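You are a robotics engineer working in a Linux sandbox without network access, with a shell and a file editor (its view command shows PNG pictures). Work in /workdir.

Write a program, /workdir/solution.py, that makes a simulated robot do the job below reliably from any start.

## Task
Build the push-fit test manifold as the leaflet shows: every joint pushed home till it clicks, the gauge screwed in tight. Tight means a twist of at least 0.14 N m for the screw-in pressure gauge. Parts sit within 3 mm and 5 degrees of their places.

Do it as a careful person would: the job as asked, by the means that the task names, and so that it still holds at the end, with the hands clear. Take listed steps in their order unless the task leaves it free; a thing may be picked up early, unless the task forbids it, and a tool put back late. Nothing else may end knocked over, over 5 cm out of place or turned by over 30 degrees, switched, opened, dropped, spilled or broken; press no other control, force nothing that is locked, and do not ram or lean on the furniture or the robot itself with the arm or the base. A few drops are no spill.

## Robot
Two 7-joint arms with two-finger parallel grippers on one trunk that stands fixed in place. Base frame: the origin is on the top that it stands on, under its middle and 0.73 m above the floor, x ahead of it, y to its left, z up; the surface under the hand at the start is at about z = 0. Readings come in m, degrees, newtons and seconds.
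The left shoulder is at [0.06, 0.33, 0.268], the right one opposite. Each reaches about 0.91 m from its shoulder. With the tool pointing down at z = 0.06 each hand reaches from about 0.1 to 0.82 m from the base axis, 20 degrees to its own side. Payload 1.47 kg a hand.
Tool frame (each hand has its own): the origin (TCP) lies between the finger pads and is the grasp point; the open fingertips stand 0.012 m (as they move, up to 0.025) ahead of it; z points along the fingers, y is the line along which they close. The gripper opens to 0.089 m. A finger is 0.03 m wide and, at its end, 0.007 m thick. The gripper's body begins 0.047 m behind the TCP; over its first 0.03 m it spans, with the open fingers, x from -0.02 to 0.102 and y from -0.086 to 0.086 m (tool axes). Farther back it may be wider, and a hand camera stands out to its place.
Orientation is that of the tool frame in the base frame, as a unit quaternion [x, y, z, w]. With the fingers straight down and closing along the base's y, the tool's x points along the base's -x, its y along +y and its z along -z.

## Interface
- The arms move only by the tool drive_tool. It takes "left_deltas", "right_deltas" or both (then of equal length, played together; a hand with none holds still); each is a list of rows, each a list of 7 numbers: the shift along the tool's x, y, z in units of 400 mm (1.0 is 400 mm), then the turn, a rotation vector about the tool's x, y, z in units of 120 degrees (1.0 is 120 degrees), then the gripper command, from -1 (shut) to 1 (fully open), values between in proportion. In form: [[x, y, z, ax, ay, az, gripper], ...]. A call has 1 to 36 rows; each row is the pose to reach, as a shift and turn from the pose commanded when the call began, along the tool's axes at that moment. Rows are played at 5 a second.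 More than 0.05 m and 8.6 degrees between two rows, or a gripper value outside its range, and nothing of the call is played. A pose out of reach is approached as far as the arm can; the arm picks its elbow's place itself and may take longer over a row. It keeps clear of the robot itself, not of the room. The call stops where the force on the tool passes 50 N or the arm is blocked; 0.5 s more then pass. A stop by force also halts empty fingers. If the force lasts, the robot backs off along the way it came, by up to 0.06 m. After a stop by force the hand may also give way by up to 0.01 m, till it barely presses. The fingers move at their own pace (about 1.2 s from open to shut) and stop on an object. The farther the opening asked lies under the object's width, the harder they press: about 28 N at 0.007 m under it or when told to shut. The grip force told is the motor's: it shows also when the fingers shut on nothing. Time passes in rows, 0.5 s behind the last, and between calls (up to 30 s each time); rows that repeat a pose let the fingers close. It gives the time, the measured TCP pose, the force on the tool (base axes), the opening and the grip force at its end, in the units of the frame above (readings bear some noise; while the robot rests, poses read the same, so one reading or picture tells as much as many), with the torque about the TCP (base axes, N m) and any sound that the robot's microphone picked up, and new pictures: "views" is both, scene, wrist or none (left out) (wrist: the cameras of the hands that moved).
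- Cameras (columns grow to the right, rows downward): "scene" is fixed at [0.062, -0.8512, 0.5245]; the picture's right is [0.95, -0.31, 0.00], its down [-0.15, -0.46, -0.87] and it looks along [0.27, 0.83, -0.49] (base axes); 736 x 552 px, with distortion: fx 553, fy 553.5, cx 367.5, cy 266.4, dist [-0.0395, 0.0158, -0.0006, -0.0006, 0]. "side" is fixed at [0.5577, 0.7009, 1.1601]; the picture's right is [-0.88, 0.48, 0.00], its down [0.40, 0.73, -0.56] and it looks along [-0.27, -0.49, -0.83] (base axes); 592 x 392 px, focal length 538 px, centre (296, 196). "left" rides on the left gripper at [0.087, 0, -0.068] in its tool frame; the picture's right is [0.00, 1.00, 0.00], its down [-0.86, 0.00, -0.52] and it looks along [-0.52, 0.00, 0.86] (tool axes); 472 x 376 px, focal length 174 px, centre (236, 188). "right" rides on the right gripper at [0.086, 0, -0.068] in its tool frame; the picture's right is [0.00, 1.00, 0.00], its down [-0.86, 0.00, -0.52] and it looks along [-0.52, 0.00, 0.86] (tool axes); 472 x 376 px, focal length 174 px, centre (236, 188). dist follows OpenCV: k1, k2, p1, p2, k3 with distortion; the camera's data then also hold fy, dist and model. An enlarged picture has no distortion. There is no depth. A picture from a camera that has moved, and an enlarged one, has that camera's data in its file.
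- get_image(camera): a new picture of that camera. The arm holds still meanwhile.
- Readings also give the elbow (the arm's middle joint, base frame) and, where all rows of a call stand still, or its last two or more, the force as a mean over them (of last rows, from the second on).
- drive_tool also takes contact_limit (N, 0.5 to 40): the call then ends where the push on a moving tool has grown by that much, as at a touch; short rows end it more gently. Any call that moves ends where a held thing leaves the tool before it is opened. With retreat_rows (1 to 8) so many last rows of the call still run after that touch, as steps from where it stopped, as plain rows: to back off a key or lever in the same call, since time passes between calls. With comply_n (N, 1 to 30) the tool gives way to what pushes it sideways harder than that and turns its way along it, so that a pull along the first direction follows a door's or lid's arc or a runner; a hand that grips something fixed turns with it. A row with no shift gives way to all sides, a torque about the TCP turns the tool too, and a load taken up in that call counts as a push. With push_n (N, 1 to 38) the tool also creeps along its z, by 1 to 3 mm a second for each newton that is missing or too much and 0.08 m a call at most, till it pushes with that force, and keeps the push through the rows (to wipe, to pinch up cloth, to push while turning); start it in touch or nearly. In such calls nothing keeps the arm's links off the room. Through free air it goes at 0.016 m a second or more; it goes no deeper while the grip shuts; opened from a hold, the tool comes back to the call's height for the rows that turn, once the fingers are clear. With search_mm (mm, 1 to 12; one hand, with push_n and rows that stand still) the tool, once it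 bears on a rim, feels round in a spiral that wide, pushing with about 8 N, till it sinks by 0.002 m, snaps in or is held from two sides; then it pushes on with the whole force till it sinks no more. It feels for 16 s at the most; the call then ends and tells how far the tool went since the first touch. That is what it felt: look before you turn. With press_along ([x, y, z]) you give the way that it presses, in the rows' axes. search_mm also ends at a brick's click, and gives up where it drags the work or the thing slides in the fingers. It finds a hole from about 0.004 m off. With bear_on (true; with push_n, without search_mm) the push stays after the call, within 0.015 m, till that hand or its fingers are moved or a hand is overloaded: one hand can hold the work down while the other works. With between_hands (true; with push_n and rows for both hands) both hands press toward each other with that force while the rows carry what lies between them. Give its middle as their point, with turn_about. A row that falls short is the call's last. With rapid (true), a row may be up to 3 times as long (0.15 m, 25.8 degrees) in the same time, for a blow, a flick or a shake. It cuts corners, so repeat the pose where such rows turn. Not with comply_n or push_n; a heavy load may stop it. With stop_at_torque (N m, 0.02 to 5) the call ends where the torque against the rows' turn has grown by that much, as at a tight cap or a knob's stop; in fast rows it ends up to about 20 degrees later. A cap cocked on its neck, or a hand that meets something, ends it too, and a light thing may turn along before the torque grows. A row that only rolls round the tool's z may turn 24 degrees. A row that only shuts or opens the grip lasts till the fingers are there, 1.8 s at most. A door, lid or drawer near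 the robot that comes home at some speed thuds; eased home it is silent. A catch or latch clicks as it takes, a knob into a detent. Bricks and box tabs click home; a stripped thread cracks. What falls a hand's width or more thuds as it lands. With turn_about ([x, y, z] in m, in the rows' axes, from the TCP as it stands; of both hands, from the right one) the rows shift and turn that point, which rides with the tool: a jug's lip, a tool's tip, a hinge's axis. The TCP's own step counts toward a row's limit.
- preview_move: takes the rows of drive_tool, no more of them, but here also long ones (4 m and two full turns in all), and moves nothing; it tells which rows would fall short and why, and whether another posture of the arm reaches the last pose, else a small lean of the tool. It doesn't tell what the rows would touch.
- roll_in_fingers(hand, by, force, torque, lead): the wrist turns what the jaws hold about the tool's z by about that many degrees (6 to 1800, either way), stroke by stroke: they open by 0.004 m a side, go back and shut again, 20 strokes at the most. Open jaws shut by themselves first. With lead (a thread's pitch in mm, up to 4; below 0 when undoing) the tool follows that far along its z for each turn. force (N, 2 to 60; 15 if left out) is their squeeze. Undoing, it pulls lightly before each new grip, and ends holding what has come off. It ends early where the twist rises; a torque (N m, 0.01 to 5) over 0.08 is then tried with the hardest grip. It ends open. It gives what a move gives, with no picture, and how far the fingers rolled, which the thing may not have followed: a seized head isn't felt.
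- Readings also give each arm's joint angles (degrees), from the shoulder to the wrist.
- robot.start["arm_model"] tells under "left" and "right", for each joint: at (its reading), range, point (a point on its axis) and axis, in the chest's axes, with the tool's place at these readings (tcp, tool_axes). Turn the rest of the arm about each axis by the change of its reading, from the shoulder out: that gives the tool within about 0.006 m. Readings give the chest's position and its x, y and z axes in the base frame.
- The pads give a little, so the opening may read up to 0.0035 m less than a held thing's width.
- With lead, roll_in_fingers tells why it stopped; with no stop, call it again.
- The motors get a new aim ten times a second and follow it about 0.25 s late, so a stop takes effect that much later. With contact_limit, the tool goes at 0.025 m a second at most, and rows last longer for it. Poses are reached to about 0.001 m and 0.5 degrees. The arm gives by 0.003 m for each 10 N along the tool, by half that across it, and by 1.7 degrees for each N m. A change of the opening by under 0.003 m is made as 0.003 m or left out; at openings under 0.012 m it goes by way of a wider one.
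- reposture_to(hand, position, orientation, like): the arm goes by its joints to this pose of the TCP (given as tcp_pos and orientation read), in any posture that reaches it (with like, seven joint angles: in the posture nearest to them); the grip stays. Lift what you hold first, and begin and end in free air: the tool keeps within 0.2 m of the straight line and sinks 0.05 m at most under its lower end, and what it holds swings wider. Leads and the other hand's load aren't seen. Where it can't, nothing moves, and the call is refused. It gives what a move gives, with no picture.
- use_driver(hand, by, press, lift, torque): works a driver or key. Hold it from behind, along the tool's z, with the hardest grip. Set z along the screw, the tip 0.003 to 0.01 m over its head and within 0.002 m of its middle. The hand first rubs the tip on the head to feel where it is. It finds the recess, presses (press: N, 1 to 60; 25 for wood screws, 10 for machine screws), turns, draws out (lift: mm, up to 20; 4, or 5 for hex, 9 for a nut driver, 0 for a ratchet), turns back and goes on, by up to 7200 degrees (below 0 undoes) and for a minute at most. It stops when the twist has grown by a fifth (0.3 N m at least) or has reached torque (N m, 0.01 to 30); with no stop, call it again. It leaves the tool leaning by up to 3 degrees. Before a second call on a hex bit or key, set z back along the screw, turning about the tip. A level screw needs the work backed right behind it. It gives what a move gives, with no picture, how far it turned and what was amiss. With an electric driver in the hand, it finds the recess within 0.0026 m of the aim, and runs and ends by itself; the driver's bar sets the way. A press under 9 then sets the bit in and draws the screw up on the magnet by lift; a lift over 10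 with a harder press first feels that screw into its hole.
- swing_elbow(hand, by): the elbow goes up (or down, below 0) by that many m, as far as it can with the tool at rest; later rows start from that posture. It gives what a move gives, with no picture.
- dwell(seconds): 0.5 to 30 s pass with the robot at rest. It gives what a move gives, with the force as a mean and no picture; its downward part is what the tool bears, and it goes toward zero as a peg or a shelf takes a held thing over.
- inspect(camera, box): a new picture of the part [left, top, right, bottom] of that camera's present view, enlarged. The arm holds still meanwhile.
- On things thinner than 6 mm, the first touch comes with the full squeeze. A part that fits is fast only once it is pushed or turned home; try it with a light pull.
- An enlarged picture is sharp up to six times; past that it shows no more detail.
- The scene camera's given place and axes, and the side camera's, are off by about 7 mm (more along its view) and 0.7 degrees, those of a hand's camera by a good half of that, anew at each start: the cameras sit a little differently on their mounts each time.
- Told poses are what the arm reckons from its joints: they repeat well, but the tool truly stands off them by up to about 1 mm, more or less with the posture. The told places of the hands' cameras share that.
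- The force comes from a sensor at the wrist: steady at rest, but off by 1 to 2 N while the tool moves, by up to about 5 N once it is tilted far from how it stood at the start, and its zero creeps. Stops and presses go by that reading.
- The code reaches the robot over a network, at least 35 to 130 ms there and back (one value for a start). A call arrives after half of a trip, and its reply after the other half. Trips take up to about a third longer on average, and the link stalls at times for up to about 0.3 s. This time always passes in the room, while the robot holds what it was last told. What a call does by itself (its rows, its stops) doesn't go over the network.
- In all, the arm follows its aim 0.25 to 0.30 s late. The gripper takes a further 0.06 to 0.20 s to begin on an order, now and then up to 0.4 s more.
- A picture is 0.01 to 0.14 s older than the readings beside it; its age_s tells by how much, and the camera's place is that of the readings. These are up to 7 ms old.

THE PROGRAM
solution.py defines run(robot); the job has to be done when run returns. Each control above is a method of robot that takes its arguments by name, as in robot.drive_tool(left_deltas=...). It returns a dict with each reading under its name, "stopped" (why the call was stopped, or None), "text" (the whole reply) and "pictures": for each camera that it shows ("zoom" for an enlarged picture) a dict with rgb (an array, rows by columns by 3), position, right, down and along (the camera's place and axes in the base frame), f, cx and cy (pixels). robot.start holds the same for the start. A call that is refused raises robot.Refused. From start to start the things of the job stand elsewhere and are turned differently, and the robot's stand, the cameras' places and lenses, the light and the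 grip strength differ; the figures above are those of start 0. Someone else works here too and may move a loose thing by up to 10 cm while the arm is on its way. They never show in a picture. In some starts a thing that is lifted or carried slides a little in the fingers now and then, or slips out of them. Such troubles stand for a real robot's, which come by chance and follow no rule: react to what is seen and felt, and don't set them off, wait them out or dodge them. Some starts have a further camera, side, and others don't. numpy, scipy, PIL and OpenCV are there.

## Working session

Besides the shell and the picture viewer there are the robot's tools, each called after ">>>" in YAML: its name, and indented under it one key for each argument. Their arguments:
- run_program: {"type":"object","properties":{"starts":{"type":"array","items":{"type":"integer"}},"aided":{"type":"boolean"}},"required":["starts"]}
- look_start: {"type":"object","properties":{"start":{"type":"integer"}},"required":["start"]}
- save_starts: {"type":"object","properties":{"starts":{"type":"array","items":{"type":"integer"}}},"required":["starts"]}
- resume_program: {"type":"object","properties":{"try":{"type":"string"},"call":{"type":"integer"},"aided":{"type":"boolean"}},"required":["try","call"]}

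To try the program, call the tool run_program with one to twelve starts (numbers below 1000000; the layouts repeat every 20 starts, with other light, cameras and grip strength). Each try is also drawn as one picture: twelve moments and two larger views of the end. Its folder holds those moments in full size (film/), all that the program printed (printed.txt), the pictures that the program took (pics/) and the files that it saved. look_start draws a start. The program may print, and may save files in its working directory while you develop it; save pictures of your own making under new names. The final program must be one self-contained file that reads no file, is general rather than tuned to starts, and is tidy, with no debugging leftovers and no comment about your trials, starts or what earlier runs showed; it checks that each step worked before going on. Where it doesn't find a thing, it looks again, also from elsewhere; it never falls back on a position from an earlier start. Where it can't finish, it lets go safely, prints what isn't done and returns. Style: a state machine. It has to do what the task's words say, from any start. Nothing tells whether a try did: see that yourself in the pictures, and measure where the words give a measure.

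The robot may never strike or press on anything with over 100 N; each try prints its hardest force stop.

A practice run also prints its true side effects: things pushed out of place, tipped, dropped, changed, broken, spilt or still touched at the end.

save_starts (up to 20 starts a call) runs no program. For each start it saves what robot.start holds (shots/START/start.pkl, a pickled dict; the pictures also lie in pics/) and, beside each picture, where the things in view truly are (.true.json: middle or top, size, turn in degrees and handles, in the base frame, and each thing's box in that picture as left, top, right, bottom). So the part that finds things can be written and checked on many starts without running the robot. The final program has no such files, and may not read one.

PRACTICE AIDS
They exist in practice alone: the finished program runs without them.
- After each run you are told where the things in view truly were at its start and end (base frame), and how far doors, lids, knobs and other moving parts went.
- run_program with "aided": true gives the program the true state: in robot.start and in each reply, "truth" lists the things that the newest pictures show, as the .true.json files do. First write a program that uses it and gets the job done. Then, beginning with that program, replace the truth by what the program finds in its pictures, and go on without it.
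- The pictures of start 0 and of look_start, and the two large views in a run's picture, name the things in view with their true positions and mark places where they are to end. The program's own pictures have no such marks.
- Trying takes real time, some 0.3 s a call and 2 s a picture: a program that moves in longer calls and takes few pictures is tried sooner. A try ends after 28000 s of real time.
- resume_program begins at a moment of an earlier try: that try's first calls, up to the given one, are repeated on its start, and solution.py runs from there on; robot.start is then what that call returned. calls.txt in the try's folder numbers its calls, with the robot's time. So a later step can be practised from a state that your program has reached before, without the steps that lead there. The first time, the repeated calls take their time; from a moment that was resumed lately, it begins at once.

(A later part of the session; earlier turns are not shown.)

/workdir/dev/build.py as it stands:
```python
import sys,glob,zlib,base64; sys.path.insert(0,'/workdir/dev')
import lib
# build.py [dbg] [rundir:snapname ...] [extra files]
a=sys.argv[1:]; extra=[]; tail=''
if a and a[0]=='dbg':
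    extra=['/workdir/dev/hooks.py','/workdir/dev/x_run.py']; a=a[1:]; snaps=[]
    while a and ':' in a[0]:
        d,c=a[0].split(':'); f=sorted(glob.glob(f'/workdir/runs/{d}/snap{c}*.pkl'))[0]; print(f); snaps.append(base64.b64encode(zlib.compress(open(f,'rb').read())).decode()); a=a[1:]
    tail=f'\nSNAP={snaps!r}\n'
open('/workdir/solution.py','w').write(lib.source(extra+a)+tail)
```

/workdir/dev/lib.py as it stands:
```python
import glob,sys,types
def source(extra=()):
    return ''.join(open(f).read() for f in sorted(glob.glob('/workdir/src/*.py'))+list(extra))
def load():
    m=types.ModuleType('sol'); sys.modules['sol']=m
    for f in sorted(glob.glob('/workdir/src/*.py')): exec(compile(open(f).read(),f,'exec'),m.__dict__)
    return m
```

>>> resume_program:
  try: "028_start132"
  call: 456

```text
start 132: the program ran to its end; ended at 1533 s after 281 calls; force stops 0; side effects: none; picture: runs/030_start132/film.png
truly, at the start (base frame, m): red-taped copper pipe middle [0.295, 0.435, 0.07], turned -90.0 degrees; blue-taped copper pipe middle [0.295, 0.375, 0.043], turned -90.0 degrees; green-taped copper pipe middle [0.215, 0.435, 0.055], turned -90.0 degrees; push-fit gauge fitting middle [0.156, -0.094, 0.013], turned -92.0 degrees; screw-in pressure gauge middle [0.036, -0.186, 0.022], turned -167.0 degrees; push-fit relief valve middle [0.331, -0.297, 0.018], turned 131.0 degrees; push-fit shut-off valve middle [0.214, -0.195, 0.019], turned 114.0 degrees; yellow-taped copper pipe middle [0.275, 0.166, 0.008], turned -13.0 degrees; push-fit stop end middle [0.192, -0.269, 0.021], turned 43.0 degrees; leaflet middle [0.524, 0.1, 0.133], turned -90.0 degrees
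truly, at the end (base frame, m): red-taped copper pipe middle [0.215, 0.1, 0.117], turned -45.0 degrees; blue-taped copper pipe middle [0.215, 0.195, 0.09], turned -9.0 degrees; green-taped copper pipe middle [0.215, 0.005, 0.102], turned -44.0 degrees; push-fit gauge fitting middle [0.215, 0.1, 0.183], turned 44.0 degrees; screw-in pressure gauge middle [0.215, 0.1, 0.214], turned -122.0 degrees; push-fit relief valve middle [0.215, 0.005, 0.166], turned -78.0 degrees; push-fit shut-off valve middle [0.377, 0.38, 0.014], turned 124.0 degrees; yellow-taped copper pipe middle [0.459, -0.22, 0.007], turned 30.0 degrees; push-fit stop end middle [0.192, -0.269, 0.021], turned 43.0 degrees
twist: the fingers closed to 15 mm on the shut-off valve
twist: the fingers closed to 15 mm on the shut-off valve
twist: the fingers closed to 0 mm on the shut-off valve
twist: the fingers closed to 0 mm on the shut-off valve
twist: the fingers closed to 15 mm on the shut-off valve
twist: the fingers closed to 15 mm on the shut-off valve
twist: the right hand was stopped short: out of reach
twist: the right hand was stopped short: out of reach
twist: the fingers closed to 0 mm on the shut-off valve
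twist: the fingers closed to 0 mm on the shut-off valve
twist: the fingers closed to 15 mm on the shut-off valve
twist: the right hand was stopped short: out of reach
Not done: shut-off valve, yellow pipe, stop end
clock 1532.6 cpu 142
```

```bash
cd /workdir; sed -n '1,45p' runs/030_start132/log.txt | sed 's/  */ /g; s/\[ /[/g; s/ \]/]/g' | cut -c1-200; echo ------; sed -n '/== seat shut/,/== twist/p' runs/028_start132/log.txt | sed 's/  */ /g; s/\[ /[/g; s/ \]/]/g' | cut -c1-200
```

```text
== check shut-off valve call 456
457 repos l 0 t 990.2 [219.2 520. 430.] F [-0.8 -0.1 0.9] T [0.02 -0.15 0.] w 0.0389 0.1 [-43 -30 0 109 -7 112 150] 
458 drive l 1 t 991.0 [219.8 519.9 430.] F [-1.1 -0.3 0.8] T [0.05 -0.18 0.] w 0.0389 0.1 
459 repos r 0 t 994.1 [461.1 -118. 355.8] F [-0.1 -0.2 1.] T [0.04 -0.05 -0.02] w 0.0396 0.0 [31 10 -4 82 1 104 47] 
reposture_to REFUSED it found no way there; nothing moved
461 repos r 0 t 996.0 [390.7 -52.4 614.4] F [-1.1 0. -0.6] T [-0.01 -0.19 -0.05] w 0.0396 0.1 [56 -4 -10 61 -10 103 -4] 
reposture_to REFUSED it found no way there; nothing moved
463 repos r 0 t 997.5 [403.7 153.1 470.4] F [-1.3 0.2 0.3] T [-0.02 -0.19 -0.04] w 0.0396 0.0 [67 23 -12 50 -7 95 -1] 
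reposture_to REFUSED it found no way there; nothing moved
465 repos r 0 t 999.2 [220.6 183.9 295.] F [-0.5 0.1 0.2] T [-0.03 -0.07 -0.02] w 0.0396 0.0 [74 12 -2 90 0 78 -46] 
466 drive r 1 t 1000.0 [220.8 183.8 295.] F [-0.6 -0.1 0.4] T [0.01 -0.09 -0.01] w 0.0396 0.0 
 fit 1 shut-off valve support 0.36 moved [-0.9 0.5 -0.] [1.5 -0.3 -8.1] at [211.6 196.2 107.] lean 1.5
 fit 1 blue pipe support 0.00 moved [0. 0. 0.] [0. 0. 0.] at [214.5 195.1 52.] lean 0.0
468 repos r 0 t 1005.4 [199.3 187. 295.2] F [-1.2 -0.1 -0.2] T [0.01 -0.18 -0.03] w 0.0396 0.0 [71 4 8 103 -12 65 -125] 
469 drive r 1 t 1006.2 [199.4 186.9 295.1] F [-1. -0.2 -0.3] T [0.02 -0.16 -0.03] w 0.0396 0.1 
 fit 2 shut-off valve support 0.24 moved [-1. 0.5 0.5] [0.3 -0.3 6.9] at [211.4 196. 107.5] lean 0.4
 fit 2 blue pipe support 0.25 moved [0. 0. 0.] [0. 0. 0.] at [214.5 195.1 52.] lean 0.0
471 repos r 0 t 1013.9 [341.4 -362.4 336.8] F [0.5 -0.2 1.1] T [0.04 0.01 -0.04] w 0.0396 0.0 [-5 -16 5 114 -7 107 84] 
472 repos r 0 t 1016.1 [220. -480.2 430.2] F [0.2 0. 1.] T [-0.02 0.01 -0.02] w 0.0396 0.0 [-38 -34 1 112 -5 115 156] 
473 drive r 1 t 1016.9 [220. -480.2 430.2] F [0.4 -0.2 0.9] T [0.01 0.03 -0.02] w 0.0396 0.1 
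474 repos l 0 t 1019.6 [229.7 203.7 294.1] F [-1.3 0.3 0.6] T [-0.03 -0.2 0.03] w 0.0389 0.0 [23 -48 1 144 11 92 52] 
475 drive l 1 t 1020.4 [229.5 203.4 295.2] F [-1.2 0.1 0.2] T [-0.01 -0.18 0.02] w 0.0389 0.0 
 fit 3 shut-off valve support 0.19 moved [1.3 -1. 1.5] [-0.5 -0.4 2.] at [217.9 193.6 108.5] lean 0.6
 fit 3 blue pipe support 0.51 moved [0. 0. 0.] [0. 0. 0.] at [214.5 195.1 52.] lean 0.0
== twist shut-off valve call 476
477 repos l 0 t 1029.2 [219.9 520.1 430.] F [-0.8 -0.2 0.1] T [0. -0.12 0.01] w 0.0389 0.1 [-43 -29 0 109 -7 112 150] 
478 drive l 1 t 1029.9 [219.8 519.8 429.8] F [-0.6 0.2 0.3] T [-0.03 -0.11 0.02] w 0.0389 0.0 
479 repos r 0 t 1032.8 [316. 31. 717.1] F [0.1 0.1 -0.1] T [0. 0. -0.01] w 0.0396 0.0 [44 -10 -1 62 21 86 54] 
480 repos r 0 t 1034.3 [257.1 195. 221.2] F [0.5 -0.3 1.4] T [0.04 -0.04 -0.04] w 0.0396 0.0 [58 30 0 78 25 88 54] 
481 drive r 1 t 1035.3 [257.2 195. 221.7] F [0.9 -0.2 1.5] T [0.02 0. -0.03] w 0.0467 0.0 
482 drive r 4 t 1036.7 [224.2 195.1 166.1] F [1.1 -0.3 1.6] T [0.03 0.02 -0.04] w 0.0467 0.1 
483 drive r 1 t 1037.5 [225. 195.2 158.8] F [0.7 -0.1 1.7] T [0.01 -0.04 -0.03] w 0.0467 0.1 
484 drive r 10 {'contact_limit': 6} t 1040.1 [225.6 195.1 130.7] F [0.8 -0.4 1.7] T [0.03 -0.01 -0.04] w 0.0465 0.0 
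485 drive r 1 t 1041.7 [225.6 194.9 130.8] F [0.7 -1.1 1.7] T [-0.01 -0.01 -0.01] w 0.0147 27.8 
!! setback the fingers closed to 15 mm on the shut-off valve
== recover shut-off valve call 485
486 drive r 1 t 1043.1 [225.6 194.9 130.8] F [0.7 -0.5 1.6] T [0.04 -0.03 -0.05] w 0.0465 0.0 
487 drive r 5 t 1044.7 [225.1 194.8 165.8] F [1. -0.3 1.5] T [0.02 0.01 -0.04] w 0.0465 0.0 
488 drive r 4 t 1046.1 [257.5 195.1 221.6] F [0.9 -0.3 1.4] T [0.01 0. -0.04] w 0.0465 0.1 
489 drive l 1 t 1046.9 [219.8 519.8 429.8] F [-0.7 -0.3 0.1] T [0.04 -0.11 0.] w 0.0389 0.2 
== check shut-off valve call 489
490 repos r 0 t 1050.1 [220.1 184.4 295.5] F [-0.8 -0.1 0.3] T [0. -0.11 -0.02] w 0.0465 0.1 [68 13 6 90 -2 78 -45] 
491 drive r 1 t 1050.9 [220.1 184.4 295.2] F [-0.5 0. 0.1] T [0. -0.08 -0.02] w 0.0465 0.0 
 fit 4 shut-off valve support 0.37 moved [-1. 0.4 -1.] [1.6 -0.7 -8.4] at [211.5 196.1 106.] lean 1.7
 fit 4 blue pipe support 0.00 moved [0. 0. 0.] [0. 0. 0.] at [214.5 195.1 52.] lean 0.0
------
== seat shut-off valve call 447
448 drive l 2 t 973.3 [226.9 206.7 143.8] F [-1.6 0.8 0.9] T [0.11 -0.21 0.26] w 0.026 27.6 
 end-mouth [0. -0.3 2.4] aimed [0. 0. 3.] lean 0.1
449 drive l 13 {'contact_limit': 9} t 976.5 [226.9 206.6 131.6] F [-1.9 0.2 3.9] T [0.07 -0.14 0.2] w 0.026 27.8 
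 end-mouth [-0. -0.4 -9.8] aimed [0. 0. -9.5] lean 0.1
== push shut-off valve call 449
450 drive l 6 {'contact_limit': 15} t 978.5 [226.9 206.5 125.9] F [-1.8 0.7 4.2] T [0.07 -0.16 0.22] w 0.026 27.7 stopped in row 6 (left hand): the force on the tool changed by as much as was asked; t
 end-mouth [-0.1 -0.5 -15.5] aimed [0. 0. -20.] lean 0.1
451 drive l 1 t 979.3 [227. 206.5 125.8] F [-2.1 1.4 10.6] T [0.04 -0.11 0.23] w 0.026 28.1 
 end-mouth [-0. -0.5 -15.5] aimed [-0.1 -0.5 -17.5] lean 0.4
452 drive l 1 t 980.1 [227. 206.5 125.6] F [-2. 1.3 17.2] T [-0.07 0.03 0.18] w 0.026 27.9 
 end-mouth [-0.1 -0.5 -15.6] aimed [-0.2 -0.4 -19.5] lean 0.6
453 drive l 1 t 980.9 [227.2 206.3 121.6] F [-1.8 1.2 11.4] T [0.07 -0.12 0.17] w 0.026 27.7 ['heard: snap']
 end-mouth [0.2 -0.7 -19.7] aimed [-0.2 -0.3 -21.5] lean 0.4
454 drive l 1 t 981.7 [227. 206.2 121.7] F [-1.5 1. 2.5] T [0.1 -0.19 0.23] w 0.026 28.3 
 end-mouth [0. -0.8 -19.6] aimed [0.2 -0.7 -19.7] lean 0.3
== release shut-off valve call 454
455 drive l 1 t 982.9 [227. 206.2 121.6] F [-1.5 0.4 1.7] T [0.15 -0.22 0.21] w 0.0389 0.1 
456 drive l 4 t 984.3 [262. 240.4 134.4] F [-1.5 0.4 1.3] T [0.1 -0.18 0.2] w 0.0389 0.0 
== check shut-off valve call 456
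457 repos r 0 t 987.6 [219.9 -480.5 429.8] F [0.3 0.1 1.] T [-0.03 0.01 -0.01] w 0.0396 0.1 [-38 -34 0 112 -5 115 156] 
458 drive r 1 t 988.4 [219.8 -480.5 429.8] F [0.2 -0.2 1.] T [0.02 -0.01 -0.02] w 0.0396 0.1 
459 repos l 0 t 989.8 [283.2 211. 276.8] F [-1.8 0.4 1.2] T [-0.03 -0.32 0.09] w 0.0389 0.1 [12 -18 1 128 15 102 25] 
460 drive l 1 t 990.6 [283.4 211.1 276.3] F [-1.7 0.1 0.7] T [0. -0.27 0.06] w 0.0389 0.1 
 fit 109 shut-off valve support 0.79 moved [0.3 -0.1 1.5] [-0.2 0.8 -0.9] at [216. 195.2 108.5] lean 0.8
 fit 109 blue pipe support 0.69 moved [0. 0. 0.] [0. 0. 0.] at [214.5 195.1 52.] lean 0.0
== twist shut-off valve call 461
```

View /workdir/runs/030_start132/film.png

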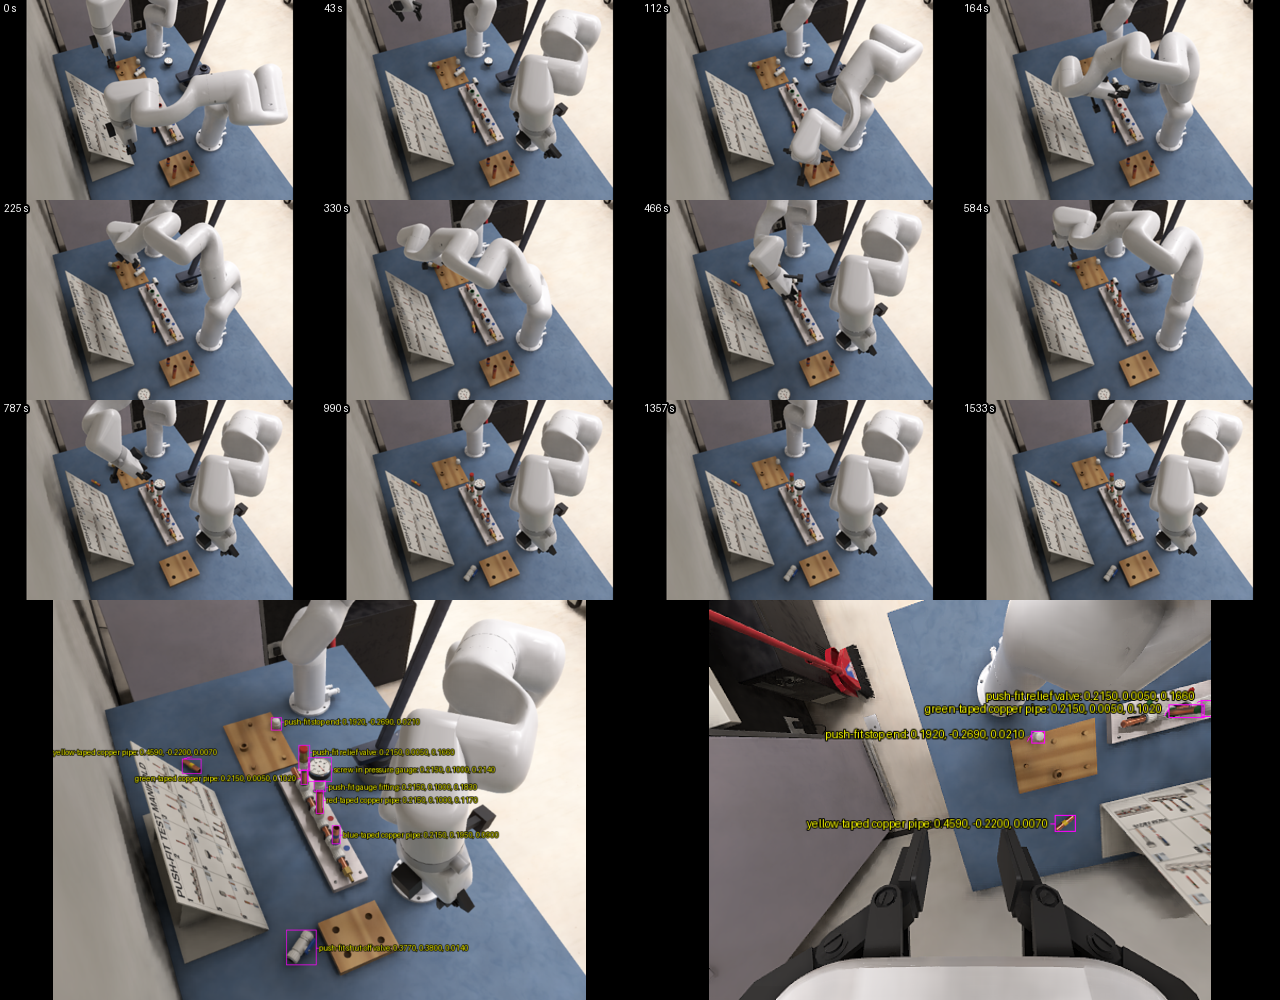

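```bash
cd /workdir; python dev/build.py dbg
```

```text
(no output)
```

>>> run_program:
  starts: [123,134,141,144,145,147,148,149,150,151,155,157]

```text
start 123: the program ran to its end; ended at 1356 s after 546 calls; force stops 0; side effects: none; picture: runs/031_start123/film.png
truly, at the start (base frame, m): red-taped copper pipe middle [0.295, 0.335, 0.07], turned -90.0 degrees; blue-taped copper pipe middle [0.295, 0.275, 0.043], turned -90.0 degrees; green-taped copper pipe middle [0.215, 0.335, 0.055], turned -90.0 degrees; push-fit gauge fitting middle [0.159, -0.278, 0.013], turned 168.0 degrees; screw-in pressure gauge middle [0.348, -0.11, 0.022], turned 70.0 degrees; push-fit relief valve middle [0.138, -0.065, 0.012], turned 152.0 degrees; push-fit shut-off valve middle [0.207, -0.378, 0.016], turned -113.0 degrees; yellow-taped copper pipe middle [0.209, 0.415, 0.008], turned -63.0 degrees; push-fit stop end middle [0.277, -0.108, 0.016], turned 163.0 degrees; leaflet middle [0.524, 0.0, 0.133], turned -90.0 degrees
truly, at the end (base frame, m): red-taped copper pipe middle [0.215, 0.0, 0.117], turned -25.0 degrees; blue-taped copper pipe middle [0.215, 0.095, 0.09], turned -46.0 degrees; green-taped copper pipe middle [0.215, -0.095, 0.102], turned -18.0 degrees; screw-in pressure gauge middle [0.215, 0.0, 0.214], turned 74.0 degrees; push-fit relief valve middle [0.215, -0.095, 0.166], turned -24.0 degrees; push-fit shut-off valve middle [0.211, 0.095, 0.144], turned -88.0 degrees; yellow-taped copper pipe middle [0.216, 0.095, 0.191], turned 42.0 degrees; push-fit stop end middle [0.217, 0.095, 0.216], turned 159.0 degrees
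carry: no way to get a hand there
carry: no way to get a hand there
The manifold is built.
clock 1355.8 cpu 410

start 134: the program did not end by itself; ended at 8 s after 14 calls; force stops 0; side effects: none; picture: runs/031_start134/film.png
truly, at the start (base frame, m): red-taped copper pipe middle [0.345, 0.335, 0.07], turned -90.0 degrees; blue-taped copper pipe middle [0.345, 0.275, 0.043], turned -90.0 degrees; green-taped copper pipe middle [0.265, 0.335, 0.055], turned -90.0 degrees; push-fit gauge fitting middle [0.403, -0.191, 0.013], turned 74.0 degrees; screw-in pressure gauge middle [0.254, -0.412, 0.027], turned -128.0 degrees; push-fit relief valve middle [0.321, -0.514, 0.012], turned 57.0 degrees; push-fit shut-off valve middle [0.357, -0.131, 0.011], turned -107.0 degrees; yellow-taped copper pipe middle [0.185, 0.353, 0.008], turned -98.0 degrees; push-fit stop end middle [0.324, 0.061, 0.016], turned -121.0 degrees; leaflet middle [0.556, -0.05, 0.133], turned -85.0 degrees
truly, at the end (base frame, m): red-taped copper pipe middle [0.345, 0.335, 0.07], turned -90.0 degrees; blue-taped copper pipe middle [0.345, 0.275, 0.043], turned -90.0 degrees; green-taped copper pipe middle [0.265, 0.335, 0.055], turned -90.0 degrees; push-fit gauge fitting middle [0.403, -0.191, 0.013], turned 74.0 degrees; screw-in pressure gauge middle [0.254, -0.412, 0.027], turned -128.0 degrees; push-fit relief valve middle [0.321, -0.514, 0.012], turned 57.0 degrees; push-fit shut-off valve middle [0.357, -0.131, 0.011], turned -107.0 degrees; yellow-taped copper pipe middle [0.185, 0.353, 0.008], turned -98.0 degrees; push-fit stop end middle [0.324, 0.061, 0.016], turned -121.0 degrees

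start 141: the program ran to its end; ended at 1139 s after 449 calls; force stops 0; side effects: none; picture: runs/031_start141/film.png
truly, at the start (base frame, m): red-taped copper pipe middle [0.395, 0.335, 0.07], turned -90.0 degrees; blue-taped copper pipe middle [0.395, 0.275, 0.043], turned -90.0 degrees; green-taped copper pipe middle [0.315, 0.335, 0.055], turned -90.0 degrees; push-fit gauge fitting middle [0.387, -0.06, 0.013], turned 164.0 degrees; screw-in pressure gauge middle [0.375, 0.019, 0.022], turned -140.0 degrees; push-fit relief valve middle [0.222, -0.113, 0.012], turned -163.0 degrees; push-fit shut-off valve middle [0.239, -0.395, 0.011], turned -160.0 degrees; yellow-taped copper pipe middle [0.428, 0.401, 0.008], turned 100.0 degrees; push-fit stop end middle [0.439, -0.145, 0.016], turned -35.0 degrees; leaflet middle [0.624, 0.0, 0.133], turned -90.0 degrees
truly, at the end (base frame, m): red-taped copper pipe middle [0.315, 0.0, 0.117], turned -83.0 degrees; blue-taped copper pipe middle [0.315, 0.095, 0.09], turned -105.0 degrees; green-taped copper pipe middle [0.315, -0.095, 0.102], turned -37.0 degrees; push-fit gauge fitting middle [0.315, 0.0, 0.183], turned -33.0 degrees; screw-in pressure gauge middle [0.315, 0.0, 0.214], turned -142.0 degrees; push-fit relief valve middle [0.315, -0.095, 0.166], turned 40.0 degrees; push-fit shut-off valve middle [0.31, 0.095, 0.144], turned -90.0 degrees; yellow-taped copper pipe middle [0.316, 0.094, 0.191], turned 47.0 degrees; push-fit stop end middle [0.316, 0.094, 0.216], turned -68.0 degrees
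grip: the fingers met something on their way down to the shut-off valve
grip: the fingers met something on their way down to the shut-off valve
The manifold is built.
clock 1138.7 cpu 367

start 144: the program ran to its end; ended at 1239 s after 505 calls; force stops 0; side effects: none; picture: runs/031_start144/film.png
truly, at the start (base frame, m): red-taped copper pipe middle [0.295, 0.335, 0.07], turned -90.0 degrees; blue-taped copper pipe middle [0.295, 0.275, 0.043], turned -90.0 degrees; green-taped copper pipe middle [0.215, 0.335, 0.055], turned -90.0 degrees; push-fit gauge fitting middle [0.2, -0.415, 0.018], turned 69.0 degrees; screw-in pressure gauge middle [0.38, -0.278, 0.022], turned -77.0 degrees; push-fit relief valve middle [0.4, -0.385, 0.012], turned -72.0 degrees; push-fit shut-off valve middle [0.3, 0.111, 0.011], turned 35.0 degrees; yellow-taped copper pipe middle [0.445, 0.281, 0.008], turned -149.0 degrees; push-fit stop end middle [0.124, -0.07, 0.016], turned 111.0 degrees; leaflet middle [0.518, 0.003, 0.133], turned -90.0 degrees
truly, at the end (base frame, m): red-taped copper pipe middle [0.215, 0.0, 0.117], turned -25.0 degrees; blue-taped copper pipe middle [0.215, 0.095, 0.09], turned -43.0 degrees; green-taped copper pipe middle [0.215, -0.095, 0.102], turned -17.0 degrees; push-fit gauge fitting middle [0.215, 0.0, 0.183], turned 8.0 degrees; screw-in pressure gauge middle [0.215, 0.0, 0.214], turned -5.0 degrees; push-fit relief valve middle [0.215, -0.095, 0.166], turned -65.0 degrees; push-fit shut-off valve middle [0.21, 0.095, 0.144], turned -90.0 degrees; yellow-taped copper pipe middle [0.214, 0.094, 0.191], turned -16.0 degrees; push-fit stop end middle [0.214, 0.094, 0.216], turned 146.0 degrees
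push: the stop end has missed its joint
The manifold is built.
clock 1239.3 cpu 354

start 145: the simulator could not run this start; take another

start 147: the program ran to its end; ended at 1237 s after 459 calls; force stops 0; side effects: none; picture: runs/031_start147/film.png
truly, at the start (base frame, m): red-taped copper pipe middle [0.345, 0.285, 0.07], turned -90.0 degrees; blue-taped copper pipe middle [0.345, 0.225, 0.043], turned -90.0 degrees; green-taped copper pipe middle [0.265, 0.285, 0.055], turned -90.0 degrees; push-fit gauge fitting middle [0.411, -0.532, 0.013], turned -95.0 degrees; screw-in pressure gauge middle [0.467, -0.315, 0.022], turned 73.0 degrees; push-fit relief valve middle [0.377, -0.203, 0.012], turned -166.0 degrees; push-fit shut-off valve middle [0.213, -0.277, 0.015], turned 90.0 degrees; yellow-taped copper pipe middle [0.365, -0.079, 0.008], turned -32.0 degrees; push-fit stop end middle [0.188, -0.376, 0.016], turned -48.0 degrees; leaflet middle [0.578, -0.001, 0.133], turned -91.0 degrees
truly, at the end (base frame, m): red-taped copper pipe middle [0.265, -0.05, 0.117], turned -7.0 degrees; blue-taped copper pipe middle [0.265, 0.045, 0.09], turned -97.0 degrees; green-taped copper pipe middle [0.265, -0.145, 0.102], turned -45.0 degrees; push-fit gauge fitting middle [0.265, -0.05, 0.183], turned -45.0 degrees; screw-in pressure gauge middle [0.265, -0.05, 0.214], turned -175.0 degrees; push-fit relief valve middle [0.265, -0.145, 0.166], turned 18.0 degrees; push-fit shut-off valve middle [0.26, 0.045, 0.144], turned -89.0 degrees; yellow-taped copper pipe middle [0.265, 0.044, 0.191], turned 60.0 degrees; push-fit stop end middle [0.265, 0.044, 0.216], turned -76.0 degrees
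The manifold is built.
clock 1236.8 cpu 345

start 148: the simulator could not run this start; take another

start 149: the program ran to its end; ended at 1165 s after 455 calls; force stops 0; side effects: none; picture: runs/031_start149/film.png
truly, at the start (base frame, m): red-taped copper pipe middle [0.395, 0.335, 0.07], turned -90.0 degrees; blue-taped copper pipe middle [0.395, 0.275, 0.043], turned -90.0 degrees; green-taped copper pipe middle [0.315, 0.335, 0.055], turned -90.0 degrees; push-fit gauge fitting middle [0.154, -0.234, 0.013], turned -41.0 degrees; screw-in pressure gauge middle [0.167, -0.343, 0.022], turned 169.0 degrees; push-fit relief valve middle [0.457, -0.266, 0.015], turned 12.0 degrees; push-fit shut-off valve middle [0.482, -0.198, 0.011], turned -40.0 degrees; yellow-taped copper pipe middle [0.435, 0.41, 0.008], turned 119.0 degrees; push-fit stop end middle [0.157, -0.064, 0.016], turned 12.0 degrees; leaflet middle [0.583, 0.094, 0.133], turned -85.0 degrees
truly, at the end (base frame, m): red-taped copper pipe middle [0.315, 0.0, 0.117], turned 176.0 degrees; blue-taped copper pipe middle [0.315, 0.095, 0.09], turned -136.0 degrees; green-taped copper pipe middle [0.315, -0.095, 0.102], turned -42.0 degrees; push-fit gauge fitting middle [0.315, 0.0, 0.183], turned 166.0 degrees; screw-in pressure gauge middle [0.315, 0.0, 0.214], turned 162.0 degrees; push-fit relief valve middle [0.315, -0.095, 0.166], turned -1.0 degrees; push-fit shut-off valve middle [0.31, 0.095, 0.144], turned -91.0 degrees; yellow-taped copper pipe middle [0.316, 0.094, 0.191], turned -12.0 degrees; push-fit stop end middle [0.316, 0.094, 0.216], turned 73.0 degrees
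The manifold is built.
clock 1165.3 cpu 322

start 150: the simulator could not run this start; take another

start 151: the simulator could not run this start; take another

start 155: the simulator could not run this start; take another

start 157: the simulator could not run this start; take another
```

```bash
cd /workdir; cat runs/031_start134/printed.txt; tail -5 runs/031_start134/log.txt | cut -c1-200; free -m; cat /sys/fs/cgroup/memory.max /sys/fs/cgroup/memory.peak /sys/fs/cgroup/memory.events 2>/dev/null; df -h /workdir | tail -1; du -sh runs
```

```text
== survey None call 0
1 repos r 0  t 2.6 [ 290.  -290.7  429.7] F [-0.2  0.6 -0.5] T [-0.09 -0.02  0.  ] w 0.0888 0.0 [   3  -33   -1  112    7  113 -146]  
2 drive r 1  t 3.5 [ 290.2 -290.3  429.7] F [-0.2  0.7 -0.3] T [-0.09 -0.02  0.  ] w 0.0888 0.1   
3 repos l 0  t 5.5 [289.8 290.1 430.1] F [-0.2  0.2  0.1] T [-0.03 -0.02  0.02] w 0.0888 0.0 [   4  -33   -2  112    7  113 -146]  
4 drive l 1  t 6.3 [289.9 290.1 429.9] F [-0.1  0.2  0.1] T [-0.03 -0.01  0.01] w 0.0888 0.1   
               total        used        free      shared  buff/cache   available
Mem:            3984         376        3223          13         621        3608
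Swap:              0           0           0
/dev/vda        252G  6.6G   75G   9% /
5.1G	runs
```

```bash
cd /workdir; dmesg 2>/dev/null | grep -i "oom\|killed" | tail -12; cat src/40_vision.py
```

```text
# ---------------------------------------------------------------------------
# Seeing: colours, painting the shapes into a picture, matching and fitting
# ---------------------------------------------------------------------------

# Each colour's shades: mean and spread of (log red/green, log blue/green, log brightness) after white balance.
SHADES = (('table',  (-0.18, 0.20, 4.50), (0.045, 0.045, 0.45)),
          ('white',  (0.00, 0.00, 5.10), (0.035, 0.035, 0.35)),
          ('grey',   (-0.03, 0.045, 4.60), (0.025, 0.025, 0.30)),
          ('black',  (0.00, 0.01, 3.50), (0.06, 0.06, 0.42)),
          ('wood',   (0.24, -0.37, 4.65), (0.04, 0.06, 0.32)),
          ('copper', (0.47, -0.28, 4.40), (0.09, 0.09, 0.40)),
          ('copper', (0.62, -0.60, 4.15), (0.12, 0.22, 0.30)),
          ('copper', (0.26, -0.15, 5.10), (0.10, 0.07, 0.25)),
          ('brass',  (0.17, -0.52, 4.30), (0.05, 0.09, 0.40)),
          ('brass',  (0.10, -0.40, 5.10), (0.04, 0.12, 0.25)),
          ('red',    (1.02, -0.03, 4.20), (0.17, 0.08, 0.35)),
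          ('green',  (-0.53, -0.50, 4.10), (0.15, 0.14, 0.40)),
          ('blue',   (-0.34, 0.53, 4.30), (0.09, 0.09, 0.40)),
          ('blue',   (-0.08, 0.38, 4.10), (0.10, 0.09, 0.30)),
          ('yellow', (0.16, -1.20, 4.60), (0.05, 0.28, 0.40)),
          ('bore',   (0.90, -0.08, 2.70), (0.30, 0.14, 0.35)),
          ('bore',   (0.35, -0.42, 3.25), (0.08, 0.10, 0.40)))
NAMES = list(dict.fromkeys(name for name, _, _ in SHADES)) + ['chrome', 'hidden']
AKIN = {'table': {'black': 0.7, 'grey': 0.7}, 'white': {'grey': 0.7}, 'grey': {'white': 0.5, 'black': 0.5},
        'black': {'grey': 0.3, 'bore': 0.7}, 'wood': {'brass': 0.6, 'copper': 0.3, 'bore': 0.5},
        'copper': {'wood': 0.25, 'red': 0.3, 'white': 0.2}, 'brass': {'yellow': 0.7, 'wood': 0.6},
        'yellow': {'brass': 0.5}, 'blue': {'table': 0.15}, 'bore': {'black': 0.9, 'copper': 0.4, 'red': 0.6},
        'chrome': {'white': 0.9, 'grey': 0.9, 'black': 0.9, 'table': 0.4, 'wood': 0.4}}


def tones(rgb):
    """(log red/green, log blue/green, log brightness) of each pixel."""
    red, green, blue = cv2.split(np.log(np.asarray(rgb, np.float32) + 8))
    return cv2.merge([red - green, blue - green, (red + green + blue) / 3])


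@dataclass
class Lens:
    """What has been learned about one camera."""
    correction: np.ndarray = field(default_factory=lambda: np.eye(4))
    white: np.ndarray = field(default_factory=lambda: np.zeros(3, np.float32))
    table: np.ndarray = field(default_factory=lambda: np.array(SHADES[0][1]))

    def balance(self, rgb, pixels):
        """From the pixels of a wide picture that show the bench: white is its pale things, the table the rest."""
        seen = tones(cv2.blur(rgb, (3, 3)))
        middle = seen.shape[1] // 2
        housing = np.median(seen[-30:-4, middle - 45:middle + 45], axis=(0, 1))
        bench = seen[pixels[:, 1], pixels[:, 0]]
        tinted = bench[np.linalg.norm(bench[:, :2] - housing[:2], axis=1) > 0.12]
        trials = tinted[::1 + len(tinted) // 200]
        alike = np.linalg.norm(tinted[:, :2] - trials[:, None, :2], axis=-1) < 0.07
        table = np.median(tinted[alike[alike.sum(1).argmax()]], 0)
        pale = bench[(np.linalg.norm(bench[:, :2] - housing[:2], axis=1) < 0.12) & (bench[:, 2] > table[2] + 0.35)]
        self.white[:2] = (np.median(pale, 0) if len(pale) > 200 else housing)[:2]
        self.table[:2] = (table - self.white)[:2]


class View:
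    """A picture with its camera. Pixel coordinates count from the first pixel's middle."""

    def __init__(self, tone, told, lens, focal, centre, scenery=(), swivel=np.eye(4)):
        self.tone, self.told, self.lens, self.swivel = tone, told, lens, swivel
        self.focal, self.centre, self.scenery = focal, np.asarray(centre, float), list(scenery)
        self._shares = None

    @classmethod
    def of(cls, picture, lens, scenery=()):
        told = frame(picture['position'], np.transpose([picture[axis] for axis in ('right', 'down', 'along')]))
        return cls(tones(picture['rgb']) - lens.white, told, lens, picture['f'],
                   (picture['cx'] - 0.5, picture['cy'] - 0.5), scenery)

    @property
    def pose(self):
        return self.told @ self.lens.correction @ self.swivel

    @property
    def size(self):
        return np.array(self.tone.shape[1::-1])

    def project(self, points):
        local = carry(inverse(self.pose), points)
        return self.centre + self.focal * local[..., :2] / np.maximum(local[..., 2:], 1e-3)

    def shows(self, point, border=0):
        pixel = self.project(point)
        return bool(((pixel >= border) & (pixel < self.size - border)).all())

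    def at_height(self, pixel, height):
        """Where the pixel's ray meets the level plane."""
        pose = self.pose
        ray = pose[:3, :3] @ np.r_[(pixel - self.centre) / self.focal, 1]
        return pose[:3, 3] + ray * (height - pose[2, 3]) / min(ray[2], -0.05)

    def grain(self, point):
        """Metres per pixel at the point."""
        return carry(inverse(self.pose), point)[2] / self.focal

    def facing(self, point, half, grain):
        """The part of this view round a point, as a camera turned toward it would show it."""
        toward = carry(inverse(self.told @ self.lens.correction), point)
        right = unit(np.cross((0, 1, 0), toward))
        swivel = frame(axes=np.transpose([right, np.cross(unit(toward), right), unit(toward)]))
        focal, middle = np.linalg.norm(toward) / grain, int(half / grain)
        inner = np.array([[self.focal, 0, self.centre[0]], [0, self.focal, self.centre[1]], [0, 0, 1]])
        outer = np.array([[focal, 0, middle], [0, focal, middle], [0, 0, 1]])
        warp = inner @ (inverse(self.swivel) @ swivel)[:3, :3] @ np.linalg.inv(outer)
        blur = max(1, int(round(grain / self.grain(point))))
        tone = cv2.warpPerspective(cv2.blur(self.tone, (blur | 1, blur | 1)), warp, (2 * middle + 1,) * 2,
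                                   flags=cv2.INTER_LINEAR | cv2.WARP_INVERSE_MAP, borderValue=(0, 0, -9))
        return View(tone, self.told, self.lens, focal, (middle, middle), self.scenery, swivel)

    def valid(self):
        return self.tone[..., 2] > 1.5

    def shares(self):
        """For each of NAMES, how well each pixel passes for that colour, from 0 to 1."""
        if self._shares is None:
            smooth = cv2.GaussianBlur(self.tone, (0, 0), 0.7)
            odds = dict.fromkeys(NAMES, 0)
            for name, mean, spread in SHADES:
                apart = (smooth - np.float32(self.lens.table if name == 'table' else mean)) / np.float32(spread)
                odds[name] += (1 + (apart * apart).sum(-1) / 6) ** -4.5 / float(np.prod(spread)) ** 0.7
            total = sum(odds.values()) + 0.02
            self._shares = np.array([
                (odds[name] + sum(share * odds[other] for other, share in AKIN.get(name, {}).items())) / total
                for name in NAMES], np.float32)
        return self._shares


def paint(view, bodies):
    """Paints the bodies from far to near. Gives each pixel's index into the strokes (-1: none), and the
    strokes as (body, piece, the outline's corners in the body's frame, the same in pixels)."""
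    camera, strokes = inverse(view.pose), []
    for body in bodies:
        to_camera = camera @ body.pose
        for piece in body.pieces:
            corners = np.maximum(piece.corners, (-1, -1, body.sunk)) if body.sunk else piece.corners
            local = carry(to_camera, corners)
            ahead = local[:, 2] > 0.01
            if not ahead.any():
                continue
            distance = np.linalg.norm(local.mean(0))
            if not ahead.all():
                front, back = local[ahead, None], local[None, ~ahead]
                cuts = front + (back - front) * (front[..., 2:] - 0.01) / (front[..., 2:] - back[..., 2:])
                local = np.vstack([local[ahead], cuts.reshape(-1, 3)])
                corners = carry(inverse(to_camera), local)
            pixels = view.centre + view.focal * local[:, :2] / local[:, 2:]
            if (pixels.max(0) < 0).any() or (pixels.min(0) > view.size).any():
                continue
            hull = cv2.convexHull(pixels.astype(np.float32), returnPoints=False)[:, 0]
            strokes.append(((body.front, piece.layer, -distance), (body, piece, corners[hull], pixels[hull])))
    strokes = [stroke for _, stroke in sorted(strokes, key=lambda entry: entry[0])]
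    canvas = np.full(view.tone.shape[:2], -1, np.int16)
    for index, (_, _, _, pixels) in enumerate(strokes):
        cv2.fillConvexPoly(canvas, np.round(np.clip(pixels, -3e4, 3e4) * 8).astype(np.int32), index, shift=3)
    return canvas, strokes


def colour_numbers(strokes):
    """Each stroke's place in NAMES; the last entry stands for the bare table."""
    return np.array([NAMES.index(piece.colour) for _, piece, _, _ in strokes] + [0])


def unexplained(view, known, slack):
    """How far each pixel differs from what the known bodies, give or take the slack in pixels, would show.
    Also: which pixels can be seen at all."""
    canvas, strokes = paint(view, list(known) + view.scenery)
    expected, shares = colour_numbers(strokes)[canvas], view.shares()
    disc = cv2.getStructuringElement(cv2.MORPH_ELLIPSE, (2 * max(1, int(round(slack))) + 1,) * 2)
    explained = np.zeros(canvas.shape, np.float32)
    for number in np.unique(expected):
        nearby = cv2.dilate((expected == number).astype(np.uint8), disc)
        explained += nearby * (1 if NAMES[number] == 'hidden' else shares[number])
    covered = np.array([body.front > 0 for body, _, _, _ in strokes] + [False])[canvas]
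    visible = view.valid() & ~covered & (expected != NAMES.index('hidden'))
    return np.clip(1 - explained, 0, 1) * visible, visible


def blobs(view, colour, known, least_area, height):
    """Places at the given height where a patch of the colour shows that the known bodies do not explain."""
    middle = view.at_height(view.size / 2, height)
    strange, _ = unexplained(view, known, 0.003 / view.grain(middle))
    mask = (strange * view.shares()[NAMES.index(colour)] > 0.4).astype(np.uint8)
    mask = cv2.morphologyEx(mask, cv2.MORPH_OPEN, np.ones((3, 3), np.uint8))
    _, _, stats, centres = cv2.connectedComponentsWithStats(mask)
    found = []
    for area, centre in zip(stats[1:, cv2.CC_STAT_AREA], centres[1:]):
        place = view.at_height(centre, height)
        if area * view.grain(place) ** 2 > least_area:
            found.append((area * view.grain(place) ** 2, place))
    return [place for _, place in ranked(found)]


def match(view, body, guesses, known, window, grain):
    """Slides each guessed pose of the body over the view by up to the window.
    Gives (score, pose) for each guess; a score of 1 is a perfect likeness."""
    corners = np.vstack([piece.corners for piece in body.pieces if piece.colour != 'hidden'])
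    local_middle = (corners.min(0) + corners.max(0)) / 2
    middles = np.array([carry(guess, local_middle) for guess in guesses])
    half = np.linalg.norm(corners - local_middle, axis=1).max() + np.ptp(middles, axis=0).max() + 5 * grain
    wide = view.facing(middles.mean(0), half + window, grain)
    steps = int(window / grain)
    inner = wide.tone[steps:wide.size[1] - steps, steps:wide.size[0] - steps]
    narrow = View(inner, wide.told, wide.lens, wide.focal, wide.centre - steps, swivel=wide.swivel)
    strange, visible = unexplained(wide, known, max(1.0, 0.002 / grain))
    shares = wide.shares()
    own = sorted({NAMES.index(piece.colour) for piece in body.pieces} - {NAMES.index('hidden')})
    gains = {number: (shares[number] * (1.2 + 0.8 * strange) - 1) * visible for number in own}
    alike = sum(shares[number] for number in own if NAMES[number] not in ('black', 'chrome', 'bore'))
    overflow = -np.clip(alike, 0.4, 1) * strange
    results = []
    for guess, middle in zip(guesses, middles):
        canvas, strokes = paint(narrow, [Body(body.name, body.pieces, [], pose=guess, sunk=body.sunk)])
        painted = np.where(canvas >= 0, colour_numbers(strokes)[canvas], -1)
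        shown = ((painted >= 0) & (painted != NAMES.index('hidden'))).astype(np.uint8)
        rim = cv2.dilate(shown, np.ones((9, 9), np.uint8)) * (1 - cv2.dilate((canvas >= 0).astype(np.uint8), None))
        total, weights = 1.5 * likeness(overflow, rim), 0
        scores = 0
        for number in own:
            area = painted == number
            if area.any():
                weights += np.sqrt(area.sum())
                scores = scores + np.sqrt(area.sum()) * likeness(gains[number], area)
        total = total + scores / max(weights, 1)
        row, column = np.unravel_index(total.argmax(), total.shape)
        moved = wide.at_height(wide.project(middle) + (column - steps, row - steps), middle[2]) - middle
        results.append((float(total.max()), shift(*moved) @ guess))
    return results


def best(entries):
    """The entry with the highest score, which comes first in each."""
    return max(entries, key=lambda entry: entry[0])


def ranked(entries):
    return sorted(entries, key=lambda entry: -entry[0])


def likeness(gain, area):
    """The mean gain under the area, for each way of laying the area on it."""
    return cv2.matchTemplate(np.float32(gain), np.float32(area), cv2.TM_CCORR) / max(area.sum(), 1)


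class Outline:
    """Points on a body's visible edges in one view, and the edges that the picture has across each."""

    def __init__(self, view, body, others, reach):
        self.view, self.body = view, body
        canvas, strokes = paint(view, [body] + [other for other in others if other is not body] + view.scenery)
        numbers = colour_numbers(strokes)
        points, normals, owners = [np.zeros((0, 3))], [np.zeros((0, 2))], [np.zeros(0, int)]
        for index, (owner, piece, corners, pixels) in enumerate(strokes):
            if owner is not body or piece.colour == 'hidden' or len(pixels) < 3:
                continue
            sides = np.roll(pixels, -1, 0) - pixels
            lengths = np.linalg.norm(sides, axis=1)
            ends = np.cumsum(lengths)
            along = np.arange(1.0, ends[-1], max(3.0, ends[-1] / 250))
            side = np.searchsorted(ends, along)
            share = (1 - (ends[side] - along) / lengths[side])[:, None]
            points.append(corners[side] + share * (np.roll(corners, -1, 0) - corners)[side])
            normals.append(unit(sides[side]) @ [[0, -1], [1, 0]])
            owners.append(np.full(len(side), index))
        points, normals, owners = np.vstack(points), np.vstack(normals), np.concatenate(owners)
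        pixels = view.project(carry(body.pose, points))
        inside = ((pixels > 4) & (pixels < view.size - 5)).all(1)
        if body.sunk:       # the line where it enters a hole is no edge of its own
            inside &= points[:, 2] > body.sunk + 0.5 * MM
        points, normals, owners, pixels = points[inside], normals[inside], owners[inside], pixels[inside]
        within, beyond = (canvas[tuple(np.round(pixels + offset * normals).astype(int).T[::-1])] for offset in (-1.3, 2.2))
        same_body = np.array([owner is body for owner, _, _, _ in strokes] + [False])[beyond]
        keep = (within == owners) & (beyond < owners) & ~(same_body & (numbers[beyond] == numbers[owners]))
        keep &= view.valid()[tuple(np.round(pixels).astype(int).T[::-1])]
        self.points, self.normals, self.pixels, self.start = points[keep], normals[keep], pixels[keep], body.pose
        self.outer, self.swell = ~same_body[keep], 0.0      # blur and shading make a body look thicker or thinner
        self.coaxial = np.array([piece.coaxial for _, piece, _, _ in strokes], bool)[owners[keep], None]
        self.grain = view.grain(carry(body.pose, self.points).mean(0)) if keep.any() else 1.0
        self.offsets, self.evidence = self.edges(numbers[owners[keep]], numbers[beyond[keep]], reach)

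    def edges(self, colours, backgrounds, reach):
        """Along each normal: where the picture changes, and how much that looks like the change expected."""
        reach = int(reach / self.grain) + 4
        steps = np.arange(-reach - 3, reach + 4, dtype=np.float32)
        if not len(colours):
            return np.zeros((0, 1)), np.zeros((0, 1))
        lines = self.pixels[:, None] + steps[:, None] * self.normals[:, None]
        across = self.normals[:, None] @ [[0, 1], [-1, 0]]

        def sample(image, rows=slice(None)):
            return sum(cv2.remap(image, np.float32(lines[rows] + side * across[rows]), None, cv2.INTER_LINEAR,
                                 borderMode=cv2.BORDER_REPLICATE) for side in (-1.2, 0, 1.2)) / 3

        tone = sample(self.view.tone)
        level = np.exp(tone[..., 2:] - 4.6)
        values = np.concatenate([1.5 * tone[..., :2] * level, level], -1)
        change = np.linalg.norm(values[:, 2:] - values[:, :-2], axis=-1) / 2
        before, here, after = change[:, 1:-3], change[:, 2:-2], change[:, 3:-1]
        peak = (here > before) & (here >= after) & (tone[:, 3:-3, 2] > 1.5)
        offsets = steps[3:-3] + np.where(peak, 0.5 * (after - before) / np.maximum(2 * here - before - after, 1e-6), 0)
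        own, behind = np.zeros((2,) + tone.shape[:2])
        for share, numbers in ((own, colours), (behind, backgrounds)):
            for number in np.unique(numbers):
                share[numbers == number] = sample(self.view.shares()[number], numbers == number)
        ending = own[:, 1:-5] * (1 - own[:, 5:-1]) * (0.4 + 0.6 * behind[:, 5:-1])
        return offsets, peak * here ** 2 / (here ** 2 + 0.03 ** 2) * (0.15 + 0.85 * ending)

    def travel(self):
        """How far each point has gone along its normal, in pixels, since the outline was taken."""
        pose = self.body.pose
        points = np.where(self.coaxial, carry(rolled_like(pose, self.start), self.points), carry(pose, self.points))
        return ((self.view.project(points) - self.pixels) * self.normals).sum(1) + self.outer * self.swell / self.grain

    def pull(self, width):
        """For each point the way to the edges within about the width, in metres, and how sure that is."""
        apart = (self.offsets - self.travel()[:, None]) * self.grain
        weights = self.evidence * np.exp(-0.5 * (apart / max(width, 0.7 * self.grain)) ** 2)
        total = weights.sum(1)
        return (weights * apart).sum(1) / np.maximum(total, 1e-9), total / (total + 0.12)


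class Unknown:
    """A pose to be fitted: it may shift (mm) and turn (degrees) by about the given amounts in the anchor's axes."""

    def __init__(self, owner, attribute, shifts, turns, anchor=np.eye(4)):
        self.owner, self.attribute, self.anchor = owner, attribute, anchor
        self.base = inverse(anchor) @ getattr(owner, attribute)
        self.spread = np.r_[np.broadcast_to(shifts, 3) * MM, np.radians(np.broadcast_to(turns, 3))]

    def put(self, amounts):
        setattr(self.owner, self.attribute, self.anchor @ nudge(amounts * self.spread) @ self.base)


def fit(pairs, unknowns, others, widths):
    """Moves the unknowns till the bodies' edges lie on those in the views; pairs are (view, body).
    The widths (mm) narrow the search step by step. Gives each pair's share of edge points that found an edge."""
    amounts = np.zeros(6 * len(unknowns) + len(pairs))

    def travel(values):
        for unknown, row in zip(unknowns, values[len(pairs):].reshape(-1, 6)):
            unknown.put(row)
        for outline, value in zip(outlines, values):
            outline.swell = value * max(0.1 * MM, 0.5 * outline.grain)
        return np.concatenate([outline.travel() * outline.grain for outline in outlines])

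    for width in np.multiply(widths, MM):
        outlines = [Outline(view, body, others, 2.5 * width) for view, body in pairs]
        slopes = np.array([travel(amounts + 0.01 * probe) for probe in np.eye(len(amounts))])
        slopes = (slopes - travel(amounts)) / 0.01
        # Neighbouring edge points err alike, so each outline counts as a few dozen measurements.
        trust = np.concatenate([np.full(len(outline.points), 30 / max(len(outline.points), 60)
                                        / max(0.25 * width, 0.6 * outline.grain, 0.15 * MM) ** 2)
                                for outline in outlines])
        for _ in range(6):
            ways, sure = (np.concatenate(parts) for parts in zip(*(outline.pull(width) for outline in outlines)))
            weighted = slopes * (sure * trust)
            amounts = amounts + np.linalg.solve(weighted @ slopes.T + np.eye(len(amounts)), weighted @ ways - amounts)
            travel(amounts)
    return [float(outline.pull(0.35 * MM)[1].sum() / max(len(outline.points), 20)) for outline in outlines]
```

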